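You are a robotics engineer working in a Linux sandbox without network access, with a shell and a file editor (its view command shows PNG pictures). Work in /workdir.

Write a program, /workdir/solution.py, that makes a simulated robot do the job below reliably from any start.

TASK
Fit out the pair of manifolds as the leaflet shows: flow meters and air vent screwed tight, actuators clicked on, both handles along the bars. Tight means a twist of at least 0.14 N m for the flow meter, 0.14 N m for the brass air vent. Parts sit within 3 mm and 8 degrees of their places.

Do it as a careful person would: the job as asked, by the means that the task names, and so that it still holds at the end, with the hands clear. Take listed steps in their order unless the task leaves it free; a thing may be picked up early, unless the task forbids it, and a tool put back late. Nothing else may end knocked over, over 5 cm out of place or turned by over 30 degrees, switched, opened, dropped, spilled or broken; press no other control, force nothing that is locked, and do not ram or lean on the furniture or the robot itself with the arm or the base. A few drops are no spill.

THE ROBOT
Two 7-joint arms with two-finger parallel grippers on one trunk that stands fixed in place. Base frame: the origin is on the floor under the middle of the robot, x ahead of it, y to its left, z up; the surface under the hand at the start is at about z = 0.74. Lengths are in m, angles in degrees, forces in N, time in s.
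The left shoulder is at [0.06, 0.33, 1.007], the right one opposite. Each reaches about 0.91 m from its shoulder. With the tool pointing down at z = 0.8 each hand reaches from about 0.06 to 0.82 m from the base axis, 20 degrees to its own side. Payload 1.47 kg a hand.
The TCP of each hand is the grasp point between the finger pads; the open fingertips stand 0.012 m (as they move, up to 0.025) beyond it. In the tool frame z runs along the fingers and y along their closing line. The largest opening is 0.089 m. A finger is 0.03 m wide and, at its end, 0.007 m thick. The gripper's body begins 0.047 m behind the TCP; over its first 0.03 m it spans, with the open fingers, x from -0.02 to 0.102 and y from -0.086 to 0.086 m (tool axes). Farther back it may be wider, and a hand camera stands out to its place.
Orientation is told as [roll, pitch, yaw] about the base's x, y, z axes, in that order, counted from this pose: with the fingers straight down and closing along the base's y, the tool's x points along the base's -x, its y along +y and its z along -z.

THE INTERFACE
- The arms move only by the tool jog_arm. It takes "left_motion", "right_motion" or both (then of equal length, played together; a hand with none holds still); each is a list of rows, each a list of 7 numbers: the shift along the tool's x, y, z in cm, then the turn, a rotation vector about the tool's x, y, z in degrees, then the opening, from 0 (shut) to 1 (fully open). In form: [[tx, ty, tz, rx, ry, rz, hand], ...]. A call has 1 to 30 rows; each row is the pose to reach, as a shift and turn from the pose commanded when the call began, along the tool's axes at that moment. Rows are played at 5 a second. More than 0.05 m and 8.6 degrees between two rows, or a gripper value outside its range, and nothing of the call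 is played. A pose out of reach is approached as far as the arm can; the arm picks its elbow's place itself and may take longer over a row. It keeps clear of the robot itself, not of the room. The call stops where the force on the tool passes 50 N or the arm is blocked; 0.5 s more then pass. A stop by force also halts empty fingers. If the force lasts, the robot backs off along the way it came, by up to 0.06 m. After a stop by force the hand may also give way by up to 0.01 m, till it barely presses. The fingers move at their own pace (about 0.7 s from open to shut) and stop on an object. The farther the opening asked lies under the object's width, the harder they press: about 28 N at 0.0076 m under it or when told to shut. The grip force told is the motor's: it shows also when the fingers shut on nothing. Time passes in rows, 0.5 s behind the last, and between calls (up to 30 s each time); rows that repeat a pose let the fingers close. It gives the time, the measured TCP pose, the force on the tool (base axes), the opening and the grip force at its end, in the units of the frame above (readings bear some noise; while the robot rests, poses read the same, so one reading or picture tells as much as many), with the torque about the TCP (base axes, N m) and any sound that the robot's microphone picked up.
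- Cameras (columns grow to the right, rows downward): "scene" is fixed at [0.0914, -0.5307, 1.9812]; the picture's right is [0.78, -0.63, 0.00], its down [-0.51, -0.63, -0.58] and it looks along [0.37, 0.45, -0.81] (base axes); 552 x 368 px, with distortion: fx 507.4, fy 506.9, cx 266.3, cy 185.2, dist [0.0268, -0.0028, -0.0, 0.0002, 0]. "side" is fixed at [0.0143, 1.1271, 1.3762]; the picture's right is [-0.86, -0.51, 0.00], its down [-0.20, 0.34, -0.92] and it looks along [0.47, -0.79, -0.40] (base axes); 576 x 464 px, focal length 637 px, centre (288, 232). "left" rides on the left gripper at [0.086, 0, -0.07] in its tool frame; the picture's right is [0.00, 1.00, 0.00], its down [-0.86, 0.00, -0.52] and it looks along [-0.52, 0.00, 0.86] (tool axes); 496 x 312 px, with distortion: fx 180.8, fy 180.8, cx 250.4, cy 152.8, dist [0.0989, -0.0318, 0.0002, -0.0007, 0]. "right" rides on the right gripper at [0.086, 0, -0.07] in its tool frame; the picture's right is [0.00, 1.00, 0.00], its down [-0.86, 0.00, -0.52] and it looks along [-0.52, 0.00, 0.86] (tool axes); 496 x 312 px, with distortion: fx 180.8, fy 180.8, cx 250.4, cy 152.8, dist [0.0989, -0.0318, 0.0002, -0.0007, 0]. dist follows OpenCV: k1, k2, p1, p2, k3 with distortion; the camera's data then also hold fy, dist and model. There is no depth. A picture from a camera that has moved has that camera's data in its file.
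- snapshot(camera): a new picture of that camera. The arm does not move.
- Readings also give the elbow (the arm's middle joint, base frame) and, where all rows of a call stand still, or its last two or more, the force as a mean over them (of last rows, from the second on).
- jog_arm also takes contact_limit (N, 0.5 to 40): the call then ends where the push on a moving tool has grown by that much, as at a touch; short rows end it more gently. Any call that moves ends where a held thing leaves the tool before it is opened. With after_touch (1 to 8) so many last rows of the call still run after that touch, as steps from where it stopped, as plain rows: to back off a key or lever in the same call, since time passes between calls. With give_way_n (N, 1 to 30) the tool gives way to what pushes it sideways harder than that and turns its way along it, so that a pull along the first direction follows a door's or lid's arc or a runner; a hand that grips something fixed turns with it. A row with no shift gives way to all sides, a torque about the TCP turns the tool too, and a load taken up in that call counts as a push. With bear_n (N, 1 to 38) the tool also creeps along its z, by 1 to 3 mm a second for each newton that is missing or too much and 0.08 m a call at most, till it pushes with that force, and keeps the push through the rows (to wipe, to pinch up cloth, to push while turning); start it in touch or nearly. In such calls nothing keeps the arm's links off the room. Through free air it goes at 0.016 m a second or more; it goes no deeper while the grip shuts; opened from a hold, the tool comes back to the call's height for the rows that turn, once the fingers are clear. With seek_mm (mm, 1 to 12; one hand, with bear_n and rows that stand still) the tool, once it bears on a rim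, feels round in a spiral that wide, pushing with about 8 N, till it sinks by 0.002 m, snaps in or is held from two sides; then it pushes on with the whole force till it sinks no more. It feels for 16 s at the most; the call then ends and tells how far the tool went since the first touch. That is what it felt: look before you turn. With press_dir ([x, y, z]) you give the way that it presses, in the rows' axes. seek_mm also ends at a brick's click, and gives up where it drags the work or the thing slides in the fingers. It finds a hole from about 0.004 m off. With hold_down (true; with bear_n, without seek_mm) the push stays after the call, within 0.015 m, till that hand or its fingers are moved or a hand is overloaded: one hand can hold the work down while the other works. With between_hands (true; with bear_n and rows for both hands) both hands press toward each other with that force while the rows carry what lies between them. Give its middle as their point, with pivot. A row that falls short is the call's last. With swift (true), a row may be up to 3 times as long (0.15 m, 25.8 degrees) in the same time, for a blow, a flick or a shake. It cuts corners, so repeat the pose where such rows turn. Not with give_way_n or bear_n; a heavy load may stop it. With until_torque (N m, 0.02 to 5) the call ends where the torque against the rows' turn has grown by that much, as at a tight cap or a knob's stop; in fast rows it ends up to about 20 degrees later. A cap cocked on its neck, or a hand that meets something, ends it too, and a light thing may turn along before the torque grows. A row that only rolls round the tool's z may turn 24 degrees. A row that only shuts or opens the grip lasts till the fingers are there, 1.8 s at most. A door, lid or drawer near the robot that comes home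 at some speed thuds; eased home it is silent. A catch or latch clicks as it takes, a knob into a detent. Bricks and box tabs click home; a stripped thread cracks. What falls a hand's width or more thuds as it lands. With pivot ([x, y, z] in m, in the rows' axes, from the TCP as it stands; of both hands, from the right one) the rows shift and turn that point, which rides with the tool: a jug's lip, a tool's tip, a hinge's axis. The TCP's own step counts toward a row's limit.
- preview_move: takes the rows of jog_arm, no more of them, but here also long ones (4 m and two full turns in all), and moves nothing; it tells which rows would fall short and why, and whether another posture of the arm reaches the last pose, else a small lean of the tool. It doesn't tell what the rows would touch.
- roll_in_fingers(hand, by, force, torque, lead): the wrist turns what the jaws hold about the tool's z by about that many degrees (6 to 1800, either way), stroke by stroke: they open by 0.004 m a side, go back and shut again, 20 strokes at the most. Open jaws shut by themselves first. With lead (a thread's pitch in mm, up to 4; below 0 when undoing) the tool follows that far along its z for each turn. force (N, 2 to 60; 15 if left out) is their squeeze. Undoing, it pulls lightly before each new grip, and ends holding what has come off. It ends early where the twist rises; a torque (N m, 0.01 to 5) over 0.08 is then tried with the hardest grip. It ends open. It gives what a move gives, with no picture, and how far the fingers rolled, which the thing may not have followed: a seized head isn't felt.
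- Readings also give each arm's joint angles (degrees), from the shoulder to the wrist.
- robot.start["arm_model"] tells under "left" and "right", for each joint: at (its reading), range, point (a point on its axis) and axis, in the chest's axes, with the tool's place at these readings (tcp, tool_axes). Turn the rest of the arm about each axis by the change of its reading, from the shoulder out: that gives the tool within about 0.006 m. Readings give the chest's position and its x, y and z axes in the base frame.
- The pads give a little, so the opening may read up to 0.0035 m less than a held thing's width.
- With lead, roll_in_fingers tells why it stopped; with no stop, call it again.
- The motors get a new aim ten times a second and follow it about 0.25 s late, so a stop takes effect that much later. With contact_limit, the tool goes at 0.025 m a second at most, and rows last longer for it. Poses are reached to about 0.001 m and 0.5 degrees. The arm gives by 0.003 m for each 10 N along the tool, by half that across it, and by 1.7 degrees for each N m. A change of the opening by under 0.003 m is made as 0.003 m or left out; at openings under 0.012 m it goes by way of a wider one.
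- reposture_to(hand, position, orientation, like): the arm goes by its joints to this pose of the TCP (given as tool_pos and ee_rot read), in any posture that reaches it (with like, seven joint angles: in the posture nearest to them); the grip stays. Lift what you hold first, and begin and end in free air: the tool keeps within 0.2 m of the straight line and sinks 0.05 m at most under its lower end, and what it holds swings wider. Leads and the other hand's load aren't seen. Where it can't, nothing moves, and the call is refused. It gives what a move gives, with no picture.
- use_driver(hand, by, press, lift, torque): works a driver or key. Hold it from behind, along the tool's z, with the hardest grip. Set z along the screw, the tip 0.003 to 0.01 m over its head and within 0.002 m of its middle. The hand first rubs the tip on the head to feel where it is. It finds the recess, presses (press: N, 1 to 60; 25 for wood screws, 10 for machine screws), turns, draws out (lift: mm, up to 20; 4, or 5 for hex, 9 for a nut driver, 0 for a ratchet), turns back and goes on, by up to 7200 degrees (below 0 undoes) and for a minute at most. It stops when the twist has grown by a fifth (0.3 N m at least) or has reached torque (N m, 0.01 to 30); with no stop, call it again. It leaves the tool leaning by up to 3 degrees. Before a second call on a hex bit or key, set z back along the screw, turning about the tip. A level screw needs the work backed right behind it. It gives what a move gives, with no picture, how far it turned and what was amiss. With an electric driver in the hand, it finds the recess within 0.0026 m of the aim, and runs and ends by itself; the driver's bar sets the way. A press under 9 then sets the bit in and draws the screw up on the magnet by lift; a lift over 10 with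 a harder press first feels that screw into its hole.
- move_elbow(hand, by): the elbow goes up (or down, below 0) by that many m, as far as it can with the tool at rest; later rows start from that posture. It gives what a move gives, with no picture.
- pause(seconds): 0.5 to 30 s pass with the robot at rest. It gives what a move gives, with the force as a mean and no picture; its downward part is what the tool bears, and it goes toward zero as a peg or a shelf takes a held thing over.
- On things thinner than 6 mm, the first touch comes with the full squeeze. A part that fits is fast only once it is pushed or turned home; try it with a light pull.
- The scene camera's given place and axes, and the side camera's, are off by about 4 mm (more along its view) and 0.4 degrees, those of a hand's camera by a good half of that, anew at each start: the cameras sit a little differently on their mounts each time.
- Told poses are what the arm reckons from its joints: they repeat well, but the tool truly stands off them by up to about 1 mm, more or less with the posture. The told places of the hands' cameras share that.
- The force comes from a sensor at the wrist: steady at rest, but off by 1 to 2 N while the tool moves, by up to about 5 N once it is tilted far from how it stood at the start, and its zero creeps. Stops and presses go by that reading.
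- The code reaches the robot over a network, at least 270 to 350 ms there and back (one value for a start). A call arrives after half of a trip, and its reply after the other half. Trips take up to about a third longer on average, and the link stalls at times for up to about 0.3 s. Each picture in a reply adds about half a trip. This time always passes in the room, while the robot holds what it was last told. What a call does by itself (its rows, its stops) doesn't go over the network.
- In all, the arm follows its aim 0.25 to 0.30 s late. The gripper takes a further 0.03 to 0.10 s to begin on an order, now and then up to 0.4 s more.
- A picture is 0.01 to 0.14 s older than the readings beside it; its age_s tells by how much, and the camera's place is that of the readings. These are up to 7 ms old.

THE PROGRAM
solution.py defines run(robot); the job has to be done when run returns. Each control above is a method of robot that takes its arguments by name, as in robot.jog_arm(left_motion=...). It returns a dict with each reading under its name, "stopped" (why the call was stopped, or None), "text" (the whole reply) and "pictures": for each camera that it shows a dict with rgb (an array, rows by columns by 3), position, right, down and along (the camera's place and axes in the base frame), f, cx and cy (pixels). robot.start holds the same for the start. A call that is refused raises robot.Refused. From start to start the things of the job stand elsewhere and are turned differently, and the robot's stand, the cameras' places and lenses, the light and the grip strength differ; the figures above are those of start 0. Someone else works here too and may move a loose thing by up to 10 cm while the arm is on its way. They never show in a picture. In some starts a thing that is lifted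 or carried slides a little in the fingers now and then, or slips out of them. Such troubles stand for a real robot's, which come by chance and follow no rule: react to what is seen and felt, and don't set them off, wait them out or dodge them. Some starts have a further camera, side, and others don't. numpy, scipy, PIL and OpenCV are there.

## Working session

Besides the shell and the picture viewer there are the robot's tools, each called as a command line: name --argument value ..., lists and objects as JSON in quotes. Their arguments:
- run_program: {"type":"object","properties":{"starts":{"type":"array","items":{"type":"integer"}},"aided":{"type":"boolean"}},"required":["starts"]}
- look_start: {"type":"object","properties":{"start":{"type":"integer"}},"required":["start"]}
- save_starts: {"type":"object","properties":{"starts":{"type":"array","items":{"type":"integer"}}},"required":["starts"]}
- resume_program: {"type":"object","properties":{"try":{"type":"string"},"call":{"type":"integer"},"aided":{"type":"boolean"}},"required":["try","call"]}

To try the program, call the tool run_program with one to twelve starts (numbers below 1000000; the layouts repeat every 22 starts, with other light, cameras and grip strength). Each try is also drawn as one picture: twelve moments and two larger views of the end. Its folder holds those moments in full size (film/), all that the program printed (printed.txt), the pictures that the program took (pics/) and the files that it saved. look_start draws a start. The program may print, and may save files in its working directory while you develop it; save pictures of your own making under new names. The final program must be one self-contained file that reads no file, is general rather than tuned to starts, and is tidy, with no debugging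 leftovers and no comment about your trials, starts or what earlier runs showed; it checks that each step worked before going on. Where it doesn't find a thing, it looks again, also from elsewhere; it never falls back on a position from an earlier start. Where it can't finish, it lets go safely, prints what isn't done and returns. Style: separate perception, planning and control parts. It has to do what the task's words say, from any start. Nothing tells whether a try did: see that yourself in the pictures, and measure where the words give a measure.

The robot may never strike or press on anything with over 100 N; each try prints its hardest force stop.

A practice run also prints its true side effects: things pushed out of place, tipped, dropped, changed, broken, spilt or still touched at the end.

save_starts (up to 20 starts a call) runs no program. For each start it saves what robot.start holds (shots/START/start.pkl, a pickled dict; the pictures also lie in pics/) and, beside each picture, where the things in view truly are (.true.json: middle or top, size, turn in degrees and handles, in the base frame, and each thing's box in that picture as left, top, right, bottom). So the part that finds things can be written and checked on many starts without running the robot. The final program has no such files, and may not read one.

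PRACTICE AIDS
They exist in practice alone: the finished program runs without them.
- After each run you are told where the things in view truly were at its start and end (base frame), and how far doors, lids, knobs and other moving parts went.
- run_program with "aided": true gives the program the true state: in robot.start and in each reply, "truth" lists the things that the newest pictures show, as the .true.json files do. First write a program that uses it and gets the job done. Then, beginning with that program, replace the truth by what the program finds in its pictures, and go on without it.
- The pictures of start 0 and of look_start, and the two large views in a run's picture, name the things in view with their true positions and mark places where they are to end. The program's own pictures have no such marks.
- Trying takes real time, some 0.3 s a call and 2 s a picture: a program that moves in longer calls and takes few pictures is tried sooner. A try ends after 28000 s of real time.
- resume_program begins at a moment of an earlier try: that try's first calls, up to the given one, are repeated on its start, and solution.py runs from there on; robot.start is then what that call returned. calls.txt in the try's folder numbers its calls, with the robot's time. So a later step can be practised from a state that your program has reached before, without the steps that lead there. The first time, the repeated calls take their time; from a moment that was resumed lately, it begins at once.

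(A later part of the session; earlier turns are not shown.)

```bash
cd /workdir; cat dev/src/20_view.py dev/src/25_manifold.py dev/src/30_sketch.py
```

```text
# ======================================================================
# Perception
# ======================================================================

WORK_AREA = np.array([[0.30, -0.62], [1.00, 0.72]])
SIGHT = 0.42
LEAST_GAIN = 80
HAND_MARGIN = 2 * MM


@dataclass
class Calibration:
    """What has been learnt about one hand's camera.

    mount corrects its told place: a shift along its own axes, then a rotation
    vector in degrees. table is the colour in which it shows the table.
    """
    mount: np.ndarray = field(default_factory=lambda: np.zeros(6))
    table: np.ndarray = None


def ramp(values, low, high):
    return np.clip((values - low) / (high - low), 0, 1)


def colour_maps(image, table):
    """For each colour, how well each pixel fits it, from 0 to 1."""
    tones = np.log(cv2.GaussianBlur(image, (0, 0), 0.6) / table.astype(np.float32) + 0.06)
    red, blue, light = tones[..., 0] - tones[..., 1], tones[..., 2] - tones[..., 1], tones.mean(-1)
    warm = red - blue
    grey = ramp(warm, 0.45, 0.3) * ramp(warm, -0.25, -0.12)
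    return {"red": ramp(red, 0.3, 0.6) * ramp(red + blue, -0.05, 0.15),
            "blue": ramp(warm, -0.06, -0.26) * ramp(blue, 0.03, 0.13),
            "brass": ramp(blue, -0.44, -0.6) * ramp(red + blue, 0.0, -0.2),
            "wood": ramp(blue, -0.15, -0.25) * ramp(blue, -0.6, -0.46) * ramp(red, 0.42, 0.32),
            "pale": grey * np.maximum(ramp(warm, 0.02, 0.08) * ramp(light, -1.0, -0.6), ramp(light, 0.15, 0.4)),
            "dark": ramp(light, -0.3, -0.7) * ramp(warm, 0.72, 0.52) * ramp(warm, -0.15, 0.0),
            "table": ramp(np.abs(warm), 0.16, 0.07) * ramp(light, 0.5, 0.3)}


@lru_cache(maxsize=4)
def pixel_rays(shape, focal, centre, lens):
    """The ray of every pixel in the camera's axes, scaled to a depth of 1."""
    matrix = np.array([[focal[0], 0, centre[0]], [0, focal[1], centre[1]], [0, 0, 1]])
    pixels = np.indices(shape)[::-1].transpose(1, 2, 0).reshape(-1, 1, 2).astype(float)
    flat = cv2.undistortPointsIter(pixels, matrix, np.array(lens), None, None, (3, 20, 1e-6))
    return np.dstack([flat.reshape(*shape, 2), np.ones(shape)]).astype(np.float32)


class View:
    """One picture of a hand's camera, with the pose of that hand."""

    def __init__(self, picture, opening, calibration):
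        self.image = picture["rgb"].astype(np.float32)
        self.told = Pose(np.array(picture["position"], float), squared([picture[k] for k in ("right", "down", "along")]))
        self.focal = np.array([picture["f"], picture.get("fy", picture["f"])])
        self.centre = np.array([picture["cx"], picture["cy"]])
        self.lens = np.array(picture.get("dist", np.zeros(5)), float)
        self.tool, self.calibration = self.told @ CAMERA.inverse(), calibration
        self.hand = Body([*finger_solids(opening), PALM], self.tool)

    @cached_property
    def colours(self):
        return colour_maps(self.image, self.calibration.table)

    def camera(self, mount=None):
        mount = self.calibration.mount if mount is None else mount
        return self.told @ Pose(mount[:3], turn_about(mount[3:]))

    @property
    def eye(self):
        return self.camera().at

    def project(self, points, mount=None):
        local = self.camera(mount).local(points)
        depth = np.maximum(local[..., 2], 1e-4)
        x, y = local[..., 0] / depth, local[..., 1] / depth
        k1, k2, p1, p2, k3 = self.lens
        r2 = np.minimum(x * x + y * y, 2.8)
        gain = 1 + r2 * (k1 + r2 * (k2 + r2 * k3))
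        warped = np.stack([x * gain + 2 * p1 * x * y + p2 * (r2 + 2 * x * x),
                           y * gain + p1 * (r2 + 2 * y * y) + 2 * p2 * x * y], -1)
        return warped * self.focal + self.centre

    def rays(self):
        local = pixel_rays(self.image.shape[:2], tuple(self.focal), tuple(self.centre), tuple(self.lens))
        return local @ self.camera().axes.T.astype(np.float32)

    def inside(self, pixels, margin=2):
        rows, columns = self.image.shape[:2]
        return ((pixels >= margin) & (pixels <= np.array([columns, rows]) - 1 - margin)).all(-1)

    def sees(self, points, others=()):
        """Which points lie in the picture, hidden by neither the hand nor the other bodies."""
        seen = self.inside(self.project(points))
        for body in (self.hand, *others):
            seen &= ~body.hides(self.eye, points, 1 * MM)
        return seen

    def shows(self, body, others):
        """Whether enough of a body's outline lies in sight to measure by."""
        return self.sees(body.pose.apply(body.outline(self.eye, 2 * MM)[0]), others).sum() > 25

    def pixel_size(self, point):
        return float(np.linalg.norm(point - self.eye) / self.focal[0])


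def sample(image, pixels, method=cv2.INTER_CUBIC):
    """Interpolated values of an image at an array of pixels."""
    flat = pixels.reshape(-1, 2).astype(np.float32)
    padded = np.vstack([flat, np.zeros((256 - len(flat) % 256, 2), np.float32)]).reshape(-1, 256, 2)
    values = cv2.remap(image, padded[..., 0], padded[..., 1], method, borderMode=cv2.BORDER_REPLICATE)
    return values.reshape(-1, *image.shape[2:])[:len(flat)].reshape(*pixels.shape[:-1], *image.shape[2:])


@dataclass
class Edges:
    """Outline points of a body and where a picture shows an edge across each."""
    view: View
    points: np.ndarray
    normals: np.ndarray
    found: np.ndarray
    weights: np.ndarray

    def misses(self, pose, mount=None):
        """Distances in pixels between the outline at this pose and the edges."""
        return ((self.view.project(pose.apply(self.points), mount) - self.found) * self.normals).sum(1)


CONTRAST = np.array([[0.33, 0.5, 0.17], [0.9, -0.9, 0.0], [0.45, 0.45, -0.9]], np.float32).T


def find_edges(view, body, reach, others=()):
    """Look for the strongest edge within reach pixels of each visible outline point."""
    step = max(1.2 * MM, 2.5 * view.pixel_size(body.pose.at))
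    points, tangents = body.outline(view.eye, step)
    seen = view.sees(body.pose.apply(points), others)
    points, tangents = points[seen], tangents[seen]
    pixels = view.project(body.pose.apply(points))
    along = view.project(body.pose.apply(points + 1e-4 * tangents)) - pixels
    along /= np.linalg.norm(along, axis=1, keepdims=True) + 1e-12
    normals = along[:, ::-1] * [1, -1]
    if not len(points):
        return Edges(view, points, normals, pixels, np.zeros(0))
    offsets = np.arange(-reach - 0.75, reach + 0.76, 0.25)
    line = pixels[:, None] + offsets[:, None] * normals[:, None]
    profile = np.mean([sample(view.image, line + shift * along[:, None]) for shift in (-0.8, 0, 0.8)], 0) @ CONTRAST
    slope = np.linalg.norm(profile[:, 4:] - profile[:, :-4], axis=2)
    offsets = offsets[2:-2]
    peaks = np.where((slope[:, 1:-1] >= slope[:, :-2]) & (slope[:, 1:-1] >= slope[:, 2:]), slope[:, 1:-1], 0)
    best = (peaks * np.exp(-0.5 * (offsets[1:-1] / reach) ** 2)).argmax(1)
    row = np.arange(len(best))
    before, top, after = (slope[row, best + k] for k in range(3))
    offset = offsets[best + 1] + 0.125 * np.clip((after - before) / (2 * top - before - after + 1e-6), -1, 1)
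    weights = np.clip((peaks[row, best] - 3) / 12, 0, 1)
    return Edges(view, points, normals, pixels + offset[:, None] * normals, weights)


def soften(misses, scale=0.5):
    """Residuals whose squares grow only slowly for outliers."""
    return np.sign(misses) * np.sqrt(np.log1p((misses / scale) ** 2))


def refine(views, body, frame, slack, others=(), reaches=(3, 2, 1.5)):
    """Move a body until its outlines lie on the views' edges.

    slack is the doubt in its pose: millimetres along and degrees about the
    axes of frame. Returns the pose and the share of the outline points that fit.
    """
    def posed(values):
        change = values * slack
        return body.pose.spun(turn_about(frame.axes @ change[3:]), frame.at).moved(frame.axes @ change[:3] * MM)

    values = np.zeros(6)
    for reach in reaches:
        found = [find_edges(view, Body(body.solids, posed(values)), reach, others) for view in views]
        values = least_squares(
            lambda v: np.concatenate([0.7 * e.weights * soften(e.misses(posed(v)), reach / 3) for e in found] + [v]),
            values, max_nfev=8).x
    pose = posed(values)
    fits = np.concatenate([(np.abs(e.misses(pose)) < 0.8) & (e.weights > 0.2) for e in found])
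    return pose, fits.sum() / max(len(fits), 10)



MOUNT_UNITS = np.array([MM, MM, MM, 1, 1, 1])


def table_colour(views):
    """The commonest colour of the work area, which is the table's."""
    points = np.stack(np.meshgrid(*np.linspace(*WORK_AREA, 90).T, [TABLE_Z]), -1).reshape(-1, 3)
    colours = np.vstack([sample(view.image, view.project(points[view.sees(points)])) for view in views])
    tones = np.log(np.maximum(colours, 1))
    centre = np.median(tones, axis=0)
    for _ in range(5):
        off = tones - centre
        near = (np.abs(off.mean(1)) < 0.3) & (np.ptp(off, axis=1) < 0.2)
        centre = np.median(tones[near], axis=0) if near.any() else centre
    return np.exp(centre)


def manifold_marks():
    """Groups of points on the manifold: their colour, height, places and weight."""
    def around(x, ys, radius):
        return np.vstack([[x, y] + circle(radius, 0, radius)[:, :2] for y in ys])

    gaps = (60, 0, -60, -120)
    return [("brass", PORT_TOP, around(FLOW_X, (*CIRCUIT_YS, VENT_Y), 11), 1.0),
            ("brass", SEAT_TOP, around(RETURN_X, CIRCUIT_YS, 7), 1.0),
            ("pale", BAR_TOPS[FLOW_X], around(FLOW_X, gaps, 6), 0.5),
            ("pale", BAR_TOPS[RETURN_X], around(RETURN_X, gaps, 6), 0.5),
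            ("red", BAR_TOPS[FLOW_X] + 3, around(FLOW_X, [111], 4), 0.5),
            ("blue", BAR_TOPS[RETURN_X] + 3, around(RETURN_X, [111], 4), 0.5)]


def spot_manifold(view):
    """The pose at which the manifold's colours fit a view best, and how well, from 0 to 1."""
    step, margin = 3 * MM, 85
    xs, ys = (np.arange(low - margin * step, high + margin * step, step) for low, high in ((0.45, 0.85), (-0.3, 0.3)))
    grid = np.stack(np.meshgrid(xs, ys, indexing="ij"), -1)
    marks, maps = manifold_marks(), []
    for colour, height, _, _ in marks:
        pixels = view.project(np.dstack([grid, np.full(grid.shape[:2], TABLE_Z + height * MM)]))
        maps.append(cv2.blur(sample(view.colours[colour], pixels) * view.inside(pixels), (3, 3)))
    best = (-1.0, None)
    for yaw in np.arange(-30, 30.1, 1.5):
        score = 0
        for (_, _, places, weight), evidence in zip(marks, maps):
            for i, j in np.round(places * MM @ turn("z", yaw)[:2, :2].T / step).astype(int):
                score = score + weight / len(places) * evidence[margin + i:i - margin, margin + j:j - margin]
        i, j = np.unravel_index(score.argmax(), score.shape)
        if score[i, j] > best[0]:
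            best = (score[i, j], Pose.upright(xs[margin + i], ys[margin + j], TABLE_Z, yaw))
    return best[1], best[0] / sum(mark[3] for mark in marks)


def shifted(pose, change):
    """A pose after a shift in millimetres and a turn about the vertical."""
    return Pose(pose.at + change[:3] * MM, turn("z", change[3]) @ pose.axes)


def calibrate(views, pose):
    """Fit the manifold's pose and the cameras' mounts together to its outlines in several views.

    Returns the pose and the share of the outline points that found their edge.
    """
    calibrations = list({id(view.calibration): view.calibration for view in views}.values())
    slot = {id(calibration): 3 + 6 * k for k, calibration in enumerate(calibrations)}
    spread = np.tile([3, 3, 3, 0.3, 0.3, 0.3], len(calibrations))
    start, values = pose, np.r_[0, 0, 0, np.concatenate([c.mount / MOUNT_UNITS for c in calibrations])]

    def misses(values, edges):
        at = slot[id(edges.view.calibration)]
        return edges.misses(shifted(start, np.insert(values[:3], 2, 0)), values[at:at + 6] * MOUNT_UNITS)

    for reach in (7, 6, 5, 4, 3, 2.5, 2, 1.5):
        found = [find_edges(view, Body(MANIFOLD, pose), reach) for view in views]
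        values = least_squares(
            lambda v: np.concatenate([0.2 * e.weights * soften(misses(v, e), reach / 3) for e in found] + [v[3:] / spread]),
            values, max_nfev=6).x
        pose = shifted(start, np.insert(values[:3], 2, 0))
        for calibration in calibrations:
            calibration.mount = values[slot[id(calibration)]:][:6] * MOUNT_UNITS
    return pose, float(np.concatenate([(np.abs(misses(values, e)) < 0.8) * (e.weights > 0.2) for e in found]).mean())


@dataclass(eq=False)
class Part:
    """A part and its pose.

    range is how near the camera was that last measured it, and seen the number
    of that look. A stray is a part that had to be searched for.
    """
    kind: Kind
    pose: Pose
    range: float = np.inf
    seen: int = 0
    stray: bool = False

    @property
    def body(self):
        return Body(self.kind.solids, self.pose)

    @property
    def rest(self):
        return min(self.kind.rests, key=lambda rest: abs(rest.tilt - self.pose.tilt))

    @property
    def middle(self):
        return self.pose.apply(self.rest.mark)

    @property
    def centre(self):
        return self.pose.apply(self.kind.centre)

    @property
    def ground(self):
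        return self.rest.ground(self.pose)

    @property
    def settled(self):
        """Whether the part lies in one of its rests, and does not lean on something."""
        agreement = np.abs(((self.ground @ self.rest.pose).axes * self.pose.axes).sum(0))
        return agreement[0 if self.kind.span else 2::2].min() > np.cos(np.radians(7))


@dataclass
class Match:
    """How a part bears out in the colours of a picture.

    gain is the area, in square millimetres, that it explains better than the
    known things do, and novelty that area's share of the whole. Of its pieces
    in its own colour, shown is the share that nothing hides and agreement the
    share that has the colour. spill is how much of that colour lies round it.
    """
    part: Part
    gain: float = 0.0
    novelty: float = 0.0
    shown: float = 0.0
    agreement: float = 0.0
    spill: float = 0.0


LATTICE = np.array(sorted(product(range(-7, 8), repeat=3), key=np.linalg.norm)) / 7


def widen(image, pixels):
    return cv2.dilate(image.astype(np.float32), np.ones((2 * pixels + 1, 2 * pixels + 1)))


class Sketch:
    """What a view ought to show: for each pixel, the nearest known surface and how well its colour fits."""

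    def __init__(self, view, bodies):
        self.view, self.eye, self.rays = view, view.eye, view.rays()
        self.depth = (TABLE_Z - self.eye[2]) / np.minimum(self.rays[..., 2], -1e-3)
        ground = self.eye[:2] + self.rays[..., :2] * self.depth[..., None]
        in_area = ((ground > WORK_AREA[0]) & (ground < WORK_AREA[1])).all(-1)
        self.fit = np.where(in_area, view.colours["table"], 1).astype(np.float32)
        for body in bodies:
            self.add(body)
        self.add(view.hand, HAND_MARGIN, coloured=False)

    def cast(self, body, grow=0.0):
        """The window round a body, and in it the depth and the number of the solid seen."""
        corners, size = body.corners(), np.array(self.depth.shape[::-1])
        ahead = self.view.camera().local(corners)[:, 2] > 0.005
        low, high = np.zeros(2, int), size * ahead.any()
        if ahead.all():
            pixels = self.view.project(corners)
            margin = 4 + 0.05 * np.ptp(pixels, axis=0).max()
            low, high = (np.clip(limit, 0, size).astype(int) for limit in (pixels.min(0) - margin, pixels.max(0) + margin))
        window = np.s_[low[1]:high[1], low[0]:high[0]]
        rays = self.rays[window]
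        hits = body.hits(self.eye, rays.reshape(-1, 3), grow).reshape(len(body.solids), *rays.shape[:2])
        return window, hits.min(0), hits.argmin(0)

    def add(self, body, grow=0.0, coloured=True):
        for piece in body.pieces():
            window, depth, _ = self.cast(piece, grow)
            nearer, colour = depth < self.depth[window], piece.solids[0].colour
            self.depth[window][nearer] = depth[nearer]
            self.fit[window][nearer] = self.view.colours[colour][window][nearer] if colour and coloured else 1

    def on_level(self, pixel, z):
        """Where a pixel's ray meets the level z."""
        ray = sample(self.rays, np.array([pixel]))[0]
        return self.eye + ray * (z - self.eye[2]) / min(ray[2], -1e-3)

    def before(self, pixel, distance):
        """The point on a pixel's ray that lies a distance in front of what is known there."""
        column, row = np.round(pixel).astype(int)
        ray = self.rays[row, column]
        return self.eye + ray * (self.depth[row, column] - distance / np.linalg.norm(ray))

    def judge(self, part):
        colours, colour = self.view.colours, part.rest.colour
        window, depth, number = self.cast(part.body)
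        covered, shown = np.isfinite(depth), depth < self.depth[window]
        if not shown.any():
            return Match(part)
        evidence, counted, own = np.zeros(depth.shape), np.zeros_like(shown), np.zeros_like(shown)
        for k, solid in enumerate(part.kind.solids):
            if solid.colour:
                mask = covered & (number == k)
                evidence[mask] = colours[solid.colour][window][mask]
                counted |= mask & shown
                own |= mask & (solid.colour == colour)
        profit = (1.3 * evidence - self.fit[window] - 0.3)[counted]
        halo = widen(covered, 4) > widen(covered, 1)
        framed = self.view.inside(self.view.project(part.pose.apply(part.kind.points))).mean()
        return Match(part, gain=profit.sum() * (self.view.pixel_size(part.middle) / MM) ** 2,
                     novelty=profit.sum() / max(counted.sum(), 1),
                     shown=framed * (own & shown).sum() / max(own.sum(), 1),
                     agreement=widen(colours[colour][window], 1)[own & shown].sum() / max((own & shown).sum(), 1),
                     spill=(colours[colour][window] * (self.fit[window] < 1))[halo].sum() / max(halo.sum(), 1))

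    def gains(self, part, shifts):
        """The gain of a part after each of some small shifts."""
        (rows, columns), depth, number = self.cast(part.body)
        covered = np.isfinite(depth)
        if not covered.any():
            return np.zeros(len(shifts))
        moves = self.view.project(part.centre + shifts) - self.view.project(part.centre)
        pad = int(np.ceil(np.abs(moves).max()))
        window = np.s_[max(rows.start - pad, 0):rows.stop + pad, max(columns.start - pad, 0):columns.stop + pad]
        free = self.depth[window] > np.median(depth[covered]) - 15 * MM
        colours, gains = np.array([solid.colour or "" for solid in part.kind.solids]), 0
        for colour in set(colours) - {""}:
            profit = (1.3 * self.view.colours[colour][window] - self.fit[window] - 0.3) * free
            template = covered & (colours == colour)[number]
            gains = gains + cv2.matchTemplate(profit.astype(np.float32), template.astype(np.float32), cv2.TM_CCORR)
        corner = np.array([columns.start - window[1].start, rows.start - window[0].start])
        return sample(gains, corner + moves, cv2.INTER_LINEAR) * (self.view.pixel_size(part.centre) / MM) ** 2

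    def slide(self, part, reach):
        """A part moved on its level, by no more than reach, to where it explains most."""
        shifts = LATTICE[LATTICE[:, 2] == 0] * reach
        return Part(part.kind, part.pose.moved(shifts[self.gains(part, shifts).argmax()]))

    def blobs(self, colour):
        """The middles of the patches of a colour that nothing known explains, the largest first."""
        mask = ((self.view.colours[colour] > 0.5) & (self.fit < 0.5)).astype(np.uint8)
        mask = cv2.morphologyEx(mask, cv2.MORPH_OPEN, np.ones((2, 2), np.uint8))
        _, _, stats, middles = cv2.connectedComponentsWithStats(mask)
        depths = sample(self.depth.astype(np.float32), middles[1:], cv2.INTER_NEAREST)
        areas = stats[1:, cv2.CC_STAT_AREA] * (depths / self.view.focal[0] / MM) ** 2
        return [middles[1 + k] for k in np.argsort(-areas)[:10] if areas[k] > 60 and stats[1 + k, cv2.CC_STAT_AREA] > 10]


def spot_rack(view, bodies):
    """The pose of the wooden rack, if the view shows the whole of it."""
    sketch, level = Sketch(view, bodies), TABLE_Z + RACK_TOP * MM
    low = sketch.eye[2] + sketch.rays[..., 2] * sketch.depth < TABLE_Z + MM
    mask = (low & (view.colours["wood"] > 0.5) & (sketch.fit < 0.5)).astype(np.uint8)
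    count, labels, stats, _ = cv2.connectedComponentsWithStats(cv2.morphologyEx(mask, cv2.MORPH_OPEN, np.ones((5, 5))))
    for label in 1 + np.argsort(-stats[1:, cv2.CC_STAT_AREA])[:3]:
        rays = sketch.rays[labels == label]
        places = sketch.eye[:2] + rays[:, :2] * (level - sketch.eye[2]) / rays[:, 2:]
        (x, y), size, yaw = cv2.minAreaRect((places / MM).astype(np.float32))
        if np.abs(np.sort(size)[::-1] - 2 * RACK[0].half[:2] / MM).max() < 25:
            pose = Pose.upright(x * MM, y * MM, TABLE_Z, yaw + 90 * (size[1] > size[0]))
            pose, share = refine([view], Body(RACK, pose), pose, (8, 8, 0.1, 0.01, 0.01, 4), bodies, (5, 4, 3, 2))
            if share > 0.4:
                return pose
    return None
```

```bash
cd /workdir; cat dev/src/35_scene.py dev/src/38_closeups.py dev/src/40_reach.py
```

```text
PERCHED, ASKEW = 4.5 * MM, 5.5


class Scene:
    """All that is known of where things are.

    Once it is upset, a missing part may lie anyhow and anywhere. checked are
    the places that have been looked at closely for such a part.
    """

    def __init__(self, manifold):
        self.manifold, self.rack = manifold, None
        self.loose, self.fitted = [], []
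        self.looks, self.unread = 0, []
        self.upset, self.checked = False, []

    def furniture(self):
        bodies = [Body(MANIFOLD, self.manifold), Body(LEAFLET_STAND, self.manifold)]
        return bodies + ([Body(RACK, self.rack)] if self.rack else [])

    def bodies(self, *without):
        return self.furniture() + [part.body for part in self.fitted + self.loose if part not in without]

    def missing(self, kind):
        return kind.count - sum(part.kind is kind for part in self.fitted + self.loose)

    def lacking(self):
        return [kind for kind in KINDS if self.missing(kind) > 0]

    def sits(self, part, slot):
        """Whether a part rests in a slot, turned the right way."""
        offset, period = (self.manifold @ slot.place).inverse() @ part.pose, part.kind.period
        return (np.hypot(*offset.at[:2]) < 3 * MM and -PERCHED < offset.at[2] < slot.rest + PERCHED and offset.tilt < 8
                and not (period and abs(wrap(offset.yaw, period)) > ASKEW))

    def update(self, view):
        """Take in a view. It is put by while the rack is unknown, since that tells how high many parts stand."""
        rack = spot_rack(view, self.furniture()[:2])
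        if rack and (self.rack is None or np.linalg.norm(rack.at - self.rack.at) > 15 * MM):
            self.rack, self.loose = rack, [part for part in self.loose if not part.kind.holes]
        self.unread.append(view)
        while self.rack and self.unread:
            self.read(self.unread.pop(0))

    def read(self, view):
        """Check the loose parts against a view, drop those that are gone and add those that are new."""
        self.looks += 1
        self.upset = self.upset and bool(self.lacking() or any(part.stray for part in self.loose))
        sketch = Sketch(view, self.furniture() + [part.body for part in self.fitted])
        for part in sorted(self.loose, key=lambda part: np.linalg.norm(part.middle - view.eye)):
            if self.follow(part, sketch):
                sketch.add(part.body)
            else:
                self.loose.remove(part)
        if not self.upset:
            self.discover(sketch)

    def discover(self, sketch):
        """Add the parts that stand in the rack or on the table."""
        holes = {tuple(way * np.array(hole)) for kind in KINDS for hole in kind.holes for way in (-1, 1)}
        for hole in sorted(holes, key=lambda hole: np.linalg.norm(self.in_rack(hole).at - sketch.eye)):
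            self.admit(sketch, self.guess_in_rack(sketch, hole))
        for colour in ("blue", "red") * 2:
            kinds = [kind for kind in KINDS if kind.colour == colour and not kind.holes]
            for pixel in sketch.blobs(colour):
                self.admit(sketch, [match for kind in kinds for match in guess_on_table(sketch, kind, pixel)])

    def follow(self, part, sketch):
        """Measure a known part anew where the view allows it. False if the view shows that it is gone."""
        match = sketch.judge(part)
        if np.linalg.norm(part.middle - sketch.eye) > SIGHT or match.shown < 0.6:
            return True
        found, share = self.measure([sketch.view], part, part)
        if share < 0.6:
            slid = self.measure([sketch.view], sketch.slide(part, 10 * MM), part)
            found, share = max((found, share), slid, key=lambda measured: measured[1])
        if share < (0.3 if match.agreement > 0.4 and match.novelty > 0.05 else 0.55):
            return False
        part.seen = self.looks
        moved = np.linalg.norm(found.pose.at - part.pose.at) > 3 * MM
        if share > 0.45 and match.shown > 0.8 and (moved or found.range < 1.15 * part.range):
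            part.pose, part.range = found.pose, found.range
        return True

    def measure(self, views, guess, *without):
        """A resting part with its place and its turn refined, and the share of its outline that fits."""
        slack = (4, 4, 0.1, 0.1, 0.1, 0.1 if guess.rest.round else 8)
        pose, share = refine(views, guess.body, Pose(guess.middle), slack, self.bodies(*without))
        part = Part(guess.kind, pose, np.linalg.norm(guess.middle - views[0].eye), self.looks)
        part.pose = read_dial(views, part)
        return part, share

    def in_rack(self, hole):
        return self.rack @ Pose(np.array([*hole, RACK_TOP - RACK_HOLE]) * MM)

    def guess_in_rack(self, sketch, hole):
        """The matches of the missing parts that may stand in a hole of the rack, which may be turned either way."""
        pose = self.in_rack(hole)
        if any(np.linalg.norm(part.pose.at - pose.at) < 15 * MM for part in self.loose):
            return []
        return [sketch.judge(Part(kind, pose)) for kind in self.lacking() if {hole, (-hole[0], -hole[1])} & set(kind.holes)]

    def admit(self, sketch, matches):
        """Add the part that fits best by its colours and its outline, if one fits at all."""
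        options = []
        for match in sorted(matches, key=lambda match: -match.gain)[:5]:
            if match.shown > 0.7 and match.agreement > 0.3 and np.linalg.norm(match.part.middle - sketch.eye) < SIGHT:
                part, share = self.measure([sketch.view], match.part)
                plain = match.agreement > 0.45 and match.novelty > 0.12 and match.spill < 0.25
                if share > (0.45 if plain else 0.7):
                    options.append((share * max(match.gain, 1), part))
        if not options:
            return
        part = max(options, key=lambda option: option[0])[1]
        if self.missing(part.kind) <= 0:
            unseen = [other for other in self.loose if other.kind is part.kind and other.seen < self.looks]
            if not unseen:
                return
            self.loose.remove(min(unseen, key=lambda other: np.linalg.norm(other.pose.at - part.pose.at)))
        self.loose.append(part)
        sketch.add(part.body)

    def leads(self, view):
        """The places at which a view shows something like a missing part, the likeliest first."""
        sketch, fits = Sketch(view, self.bodies()), []
        for kind in self.lacking():
            for pixel in (pixel for colour in {kind.colour, kind.flank or kind.colour} for pixel in sketch.blobs(colour)):
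                place = sketch.before(pixel, 15 * MM)
                if np.linalg.norm(place - sketch.eye) < SIGHT:
                    fits.append(fit_colours([sketch], kind, place, attitudes(kind, 45), 20 * MM)[0])
        return [part.centre for gain, part in sorted(fits, key=lambda fit: -fit[0]) if gain > LEAST_GAIN]

    def locate(self, views, place):
        """Add the missing part that several views show near a place, however it lies, if they show one."""
        others = self.bodies()
        self.checked.append(place)
        sketches, options = [Sketch(view, others) for view in views], []
        for gain, guess in (fit for kind in self.lacking() for fit in fit_pose(sketches, kind, place)):
            if gain > LEAST_GAIN * len(views):
                pose, share = refine(views, guess.body, Pose(guess.centre), (2, 2, 2, 6, 6, 6), others)
                options.append((share, gain, Part(guess.kind, pose)))
        share, _, part = max(options, key=lambda option: option[0] * option[1] ** 0.5, default=(0, 0, None))
        if share < 0.5:
            return
        if part.settled:
            drop = part.ground.at[2] - TABLE_Z
            part.pose = part.ground.raised(-drop if drop < 3 * MM else 0) @ part.rest.pose
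            part, _ = self.measure(views, part)
        self.loose.append(replace(part, stray=True))


def guess_on_table(sketch, kind, pixel):
    """The two best matches of a part that stands on the table so as to show at a pixel."""
    mark = kind.rests[0].mark
    middle = sketch.on_level(pixel, TABLE_Z + mark[2])
    if np.linalg.norm(middle - sketch.eye) > SIGHT:
        return []
    parts = [Part(kind, Pose(middle - mark, turn("z", yaw))) for yaw in range(0, 180 if kind.span else 1, 15)]
    matches = [sketch.judge(sketch.slide(sketch.slide(part, 20 * MM), 5 * MM)) for part in parts]
    return sorted(matches, key=lambda match: -match.gain)[:2]


@lru_cache(maxsize=None)
def attitudes(kind, step):
    """Rotations, about so many degrees apart, that show a part in all the ways in which it may lie."""
    return [turn("z", yaw) @ turn("y", tilt) @ turn("z", roll)
            for tilt in range(0, min(max(kind.tilts) + 40, 180) + 1, step)
            for yaw in np.linspace(0, 360, max(1, round(360 / step * np.sin(np.radians(tilt)))), endpoint=False)
            for roll in range(0, 180 if kind.span else 1, max(step, 30))]


def fit_colours(sketches, kind, centre, rotations, reach):
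    """For some rotations, a part where it explains most within reach of a centre, each with its gain, the best first."""
    fits = []
    for axes in rotations:
        part = Part(kind, Pose(centre - axes @ kind.centre, axes))
        lowest = part.pose.apply(kind.points)[:, 2].min()
        shifts = LATTICE * reach + UP * max(0.0, TABLE_Z - lowest)
        shifts = shifts[lowest + shifts[:, 2] > TABLE_Z - 3 * MM]
        gains = sum(sketch.gains(part, shifts) for sketch in sketches)
        fits.append((gains.max(), Part(kind, part.pose.moved(shifts[gains.argmax()]))))
    return sorted(fits, key=lambda fit: -fit[0])


def fit_pose(sketches, kind, place):
    """The poses near a place that explain the colours of several views best, each as a gain and a part."""
    fits = fit_colours(sketches, kind, place, attitudes(kind, 18), 28 * MM)[:10]
    for degrees, reach in ((9, 6 * MM), (4, 3 * MM)):
        nudges = [turn_about(np.multiply(way, degrees)) for way in product((0, -1, 1), (0, -1, 1), (0, -1, 1)[:3 if kind.span else 1])]
        fits = [fit_colours(sketches, kind, part.centre, [part.pose.axes @ nudge for nudge in nudges], reach)[0]
                for _, part in fits]
    return fits


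def read_dial(views, part):
    """A part's pose. If it has a dial that a view faces, it is turned about its axis so that x points to the dial's top."""
    def facing(view):
        sight = part.pose.local(view.eye) - UP * DIAL_HEIGHT
        return sight[2] / np.linalg.norm(sight)

    view = max(views, key=facing)
    if part.kind.period != 360 or facing(view) < 0.4:
        return part.pose
    angles = np.arange(360)
    spokes = np.array([turn("z", angle)[:, 0] for angle in angles])[:, None] * np.arange(3, 10)[:, None] * MM
    shades = sample(view.image, view.project(part.pose.apply(spokes + UP * DIAL_HEIGHT))).mean(1)
    other = 0 if part.kind.colour == "blue" else 2
    darkness = -cv2.GaussianBlur(np.tile(shades[:, [1, other]].mean(1), 3)[None], (0, 0), 4.5)[0, len(angles):-len(angles)]
    return part.pose @ Pose.upright(0, 0, 0, angles[darkness.argmax()] - NEEDLE)

def sight_resting(view, part, others):
    """The pose of a part that rests between the fingers, or None if the view shows that it is not there."""
    if not view.shows(part.body, others):
        return part.pose
    slack = (2, 2, 0.1, 0.3, 0.3, 0.01 if part.rest.round else 4)
    pose, share = refine([view], part.body, Pose(part.middle), slack, others, (4, 3, 2, 1.5))
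    return pose if share > 0.33 else None


def sight_height(view, body, shifts, others):
    """The pose of a body that may be off by any of some heights in millimetres, or None if it is not there."""
    if not view.shows(body, others):
        return body.pose
    across = turn("z", bearing(view.tool.axes[:, 1]))
    options = []
    for shift in shifts:
        guess = Body(body.solids, body.pose.raised(shift * MM))
        frame = Pose(guess.corners().mean(0), across)
        pose, share = refine([view], guess, frame, (0.5, 0.5, 2, 1, 0.01, 0.01), others)
        options.append((share - 0.08 * bool(shift) - 0.002 * abs(shift), pose))
    share, pose = max(options, key=lambda option: option[0])
    return pose if share > 0.3 else None


def sight_fitted(view, part, others):
    """The pose of a part that has been put in its place, where it may sit too high, or None if it is not there."""
    pose = sight_height(view, part.body, np.arange(-2.5, 23, 2.5), others)
    if pose is None or Sketch(view, others).judge(Part(part.kind, pose)).novelty < -0.1:
        return None
    return read_dial([view], Part(part.kind, pose))


def sight_slot(view, scene, slot, *carried):
    """The manifold's pose as the outlines round one slot show it."""
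    near = [s for s in MANIFOLD if np.linalg.norm(s.pose.at[:2] - slot.place.at[:2]) < 75 * MM and s.edges]
    hiding = [Body([s for s in MANIFOLD if s not in near], scene.manifold), *scene.bodies()[1:], *carried]
    frame = scene.manifold @ slot.place
    pose, share = refine([view], Body(near, scene.manifold), frame, (1, 1, 0.1, 0.01, 0.01, 0.1), hiding)
    return pose if share > 0.3 else scene.manifold


# ======================================================================
# Planning
# ======================================================================

ROW_SHIFT, ROW_TURN = 40 * MM, 8.3
STRETCH = (0.285, 0.638)
TWIST_RANGE, TWIST_BIAS = 169, 19
HOME_JOINTS = [0, -20, 0, 125, 0, 75, 0]


def attitude(heading, lean):
    """Tool axes with the camera on the side of the heading and the fingers leaning that way."""
    return turn("z", heading) @ turn("y", -lean) @ np.diag([1.0, -1.0, -1.0])


def swing_and_heading(axes):
    """Split tool axes into the rotation vector that tilts an upright tool and that tool's heading."""
    x, y, z = axes[:, 2]
    out = np.hypot(x, y)
    swing = np.array([y, -x, 0]) / max(out, 1e-9) * np.degrees(np.arctan2(out, -z))
    return swing, bearing(turn_about(-swing) @ axes[:, 0])


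def slant(tool):
    """How far the fingers lean from straight down."""
    return 180 - tool.tilt


def arc(start, axis, first, last):
    """Poses, a row apart, between two angles clockwise of a pose about the vertical through a point."""
    count = max(1, int(np.ceil(abs(last - first) / ROW_TURN)))
    return [start.spun(turn("z", -angle), axis) for angle in np.linspace(first, last, count + 1)[1:]]


class Reach:
    """Where one arm can put its tool, and in what posture. side is 1 for the left arm and -1 for the right one."""

    def __init__(self, model, chest):
        self.told, self.limits = np.array(model["at"]), np.array(model["range"])
        self.points, self.axes = chest.apply(model["point"]), np.array(model["axis"]) @ chest.axes.T
        self.told_tool = chest @ Pose(np.array(model["tcp"]), squared(model["tool_axes"]))
        self.shoulder, self.side = self.points[0], np.sign(self.points[0, 1])
        self.home = Pose(np.array([0.42, 0.42 * self.side, 1.03]), attitude(0, 0))

    def chain(self, joints):
        """The tool's pose, a point on each joint's axis and those axes."""
        turns = Rotation.from_rotvec(self.axes * (joints - self.told)[:, None], degrees=True).as_matrix()
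        moved, points, axes = ORIGIN, [], []
        for point, axis, rotation in zip(self.points, self.axes, turns):
            points.append(moved.apply(point))
            axes.append(moved.axes @ axis)
            moved = moved @ Pose(point - rotation @ point, rotation)
        return moved @ self.told_tool, np.array(points), np.array(axes)

    def follow(self, joints, poses):
        """The joint angles at each of some poses, which the arm reaches by the least change of its joints."""
        for pose in poses:
            tool, points, axes = self.chain(joints)
            slopes = np.vstack([np.cross(axes, tool.at - points).T, axes.T])
            miss = np.r_[pose.at - tool.at, cv2.Rodrigues(pose.axes @ tool.axes.T)[0][:, 0]]
            joints = joints + np.degrees(slopes.T @ np.linalg.solve(slopes @ slopes.T + 1e-5 * np.eye(6), miss))
            yield joints

    def postures(self, joints, *corners):
        """The joint angles all along a glide through some poses."""
        poses = [self.chain(joints)[0]]
        for corner in corners:
            poses += [*self.glide(poses[-1], corner, 25 * MM), corner]
        return list(self.follow(joints, poses))

    @cached_property
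    def home_joints(self):
        return self.postures(np.array(HOME_JOINTS, float), self.home)[-1]

    def sound(self, joints):
        """Whether a posture has the elbow bent, the wrist unflipped and room in the joints that bend."""
        room = np.minimum(joints - self.limits[:, 0], self.limits[:, 1] - joints)
        return joints[3] > 38 and abs(joints[4]) < 100 and room[1::2].min() > 4

    def forearm(self, joints):
        """The forearm's frame at the wrist: z along the axis that the wrist bends about, x toward the elbow."""
        _, points, axes = self.chain(joints)
        back = axes[4] * np.sign(axes[4] @ (points[3] - points[5]))
        return Pose(points[5], np.c_[back, np.cross(axes[5], back), axes[5]])

    def azimuth(self, point):
        return bearing(point - self.shoulder)

    def twist(self, point, heading):
        """How far the wrist is wound. It goes farther toward the other arm, where the elbow swings out to help."""
        return wrap(heading - self.azimuth(point) + self.side * TWIST_BIAS) - self.side * TWIST_BIAS

    def stretch(self, tool):
        """The distance from the shoulder to the wrist."""
        pointing = tool.axes[:, 2]
        flange = tool.at - 0.247 * pointing - self.shoulder
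        across = flange - (flange @ pointing) * pointing
        return np.linalg.norm(flange - 0.076 * across / np.linalg.norm(across))

    def strain(self, tool, slack=0.0):
        """A cost that grows toward the limits of the joints and is infinite beyond them."""
        stretch = self.stretch(tool)
        if not STRETCH[0] - 10 * slack < stretch < STRETCH[1] + slack:
            return np.inf
        swing, heading = swing_and_heading(tool.axes)
        twist = self.twist(tool.at, heading)
        if abs(twist + self.side * TWIST_BIAS) > TWIST_RANGE - np.linalg.norm(swing) / 2 + slack / MM:
            return np.inf
        return (twist / 150) ** 2 + 2 * ramp(stretch, 0.59, STRETCH[1]) ** 2

    def inward(self, tool, distance):
        """A pose drawn level toward the shoulder."""
        return tool.moved(-distance * turn("z", self.azimuth(tool.at))[:, 0])

    def within(self, tool):
        """A pose, drawn in as far as it takes to reach it."""
        return self.inward(tool, 1.2 * max(0.0, self.stretch(tool) - STRETCH[1] + 10 * MM))

    def glide(self, start, goal, step=ROW_SHIFT):
        """Poses in a straight line, a row apart, along which the wrist does not wind up."""
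        ends = []
        for tool in (start, goal):
            swing, heading = swing_and_heading(tool.axes)
            ends.append(np.r_[tool.at, swing, self.azimuth(tool.at) + self.twist(tool.at, heading)])
        change = ends[1] - ends[0]
        count = max(np.linalg.norm(change[:3]) / step, (np.linalg.norm(change[3:6]) + abs(change[6])) / ROW_TURN, 1)
        return [Pose(values[:3], turn_about(values[3:6]) @ attitude(values[6], 0))
                for values in np.linspace(*ends, int(np.ceil(count)) + 1)[1:]]


@lru_cache(maxsize=256)
def hand_cloud(opening):
    """Points that cover the hand, in the tool frame."""
    return np.vstack([Body([solid], ORIGIN).surface(6 * MM if solid.colour == "dark" else 9 * MM)
                      for solid in (*finger_solids(opening), PALM, *WRIST)])


FOREARM_CLOUD = Body(FOREARM, ORIGIN).surface(12 * MM)


class Room:
    """The distance to the nearest body, kept on a grid for quick tests of clearance."""
    STEP, FAR = 4 * MM, 24 * MM
    LOW, HIGH = np.array([0.28, -0.72, TABLE_Z]), np.array([1.08, 0.82, 1.18])

    def __init__(self, bodies, base=None):
        shape = ((self.HIGH - self.LOW) / self.STEP).astype(int)
        self.grid = base.grid.copy() if base else np.full(shape, self.FAR, np.float32)
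        for piece in (piece for body in bodies for piece in body.pieces()):
            corners = piece.corners()
            low, high = (np.clip((limit - self.LOW) / self.STEP + 1, 0, shape).astype(int)
                         for limit in (corners.min(0) - self.FAR, corners.max(0) + self.FAR))
            window = tuple(slice(a, b) for a, b in zip(low, high))
            nodes = np.moveaxis(np.mgrid[window], 0, -1) * self.STEP + self.LOW
            self.grid[window] = np.minimum(self.grid[window], piece.distance(nodes))

    def clearance(self, cloud, tool, floor=TABLE_Z + 1.5 * MM):
        """The least gap between the bodies and a cloud at a pose; nil if it reaches below the floor."""
        points = tool.apply(cloud)
        if points[:, 2].min() < floor:
            return 0.0
        return map_coordinates(self.grid, ((points - self.LOW) / self.STEP).T, order=1, mode="nearest").min()
```

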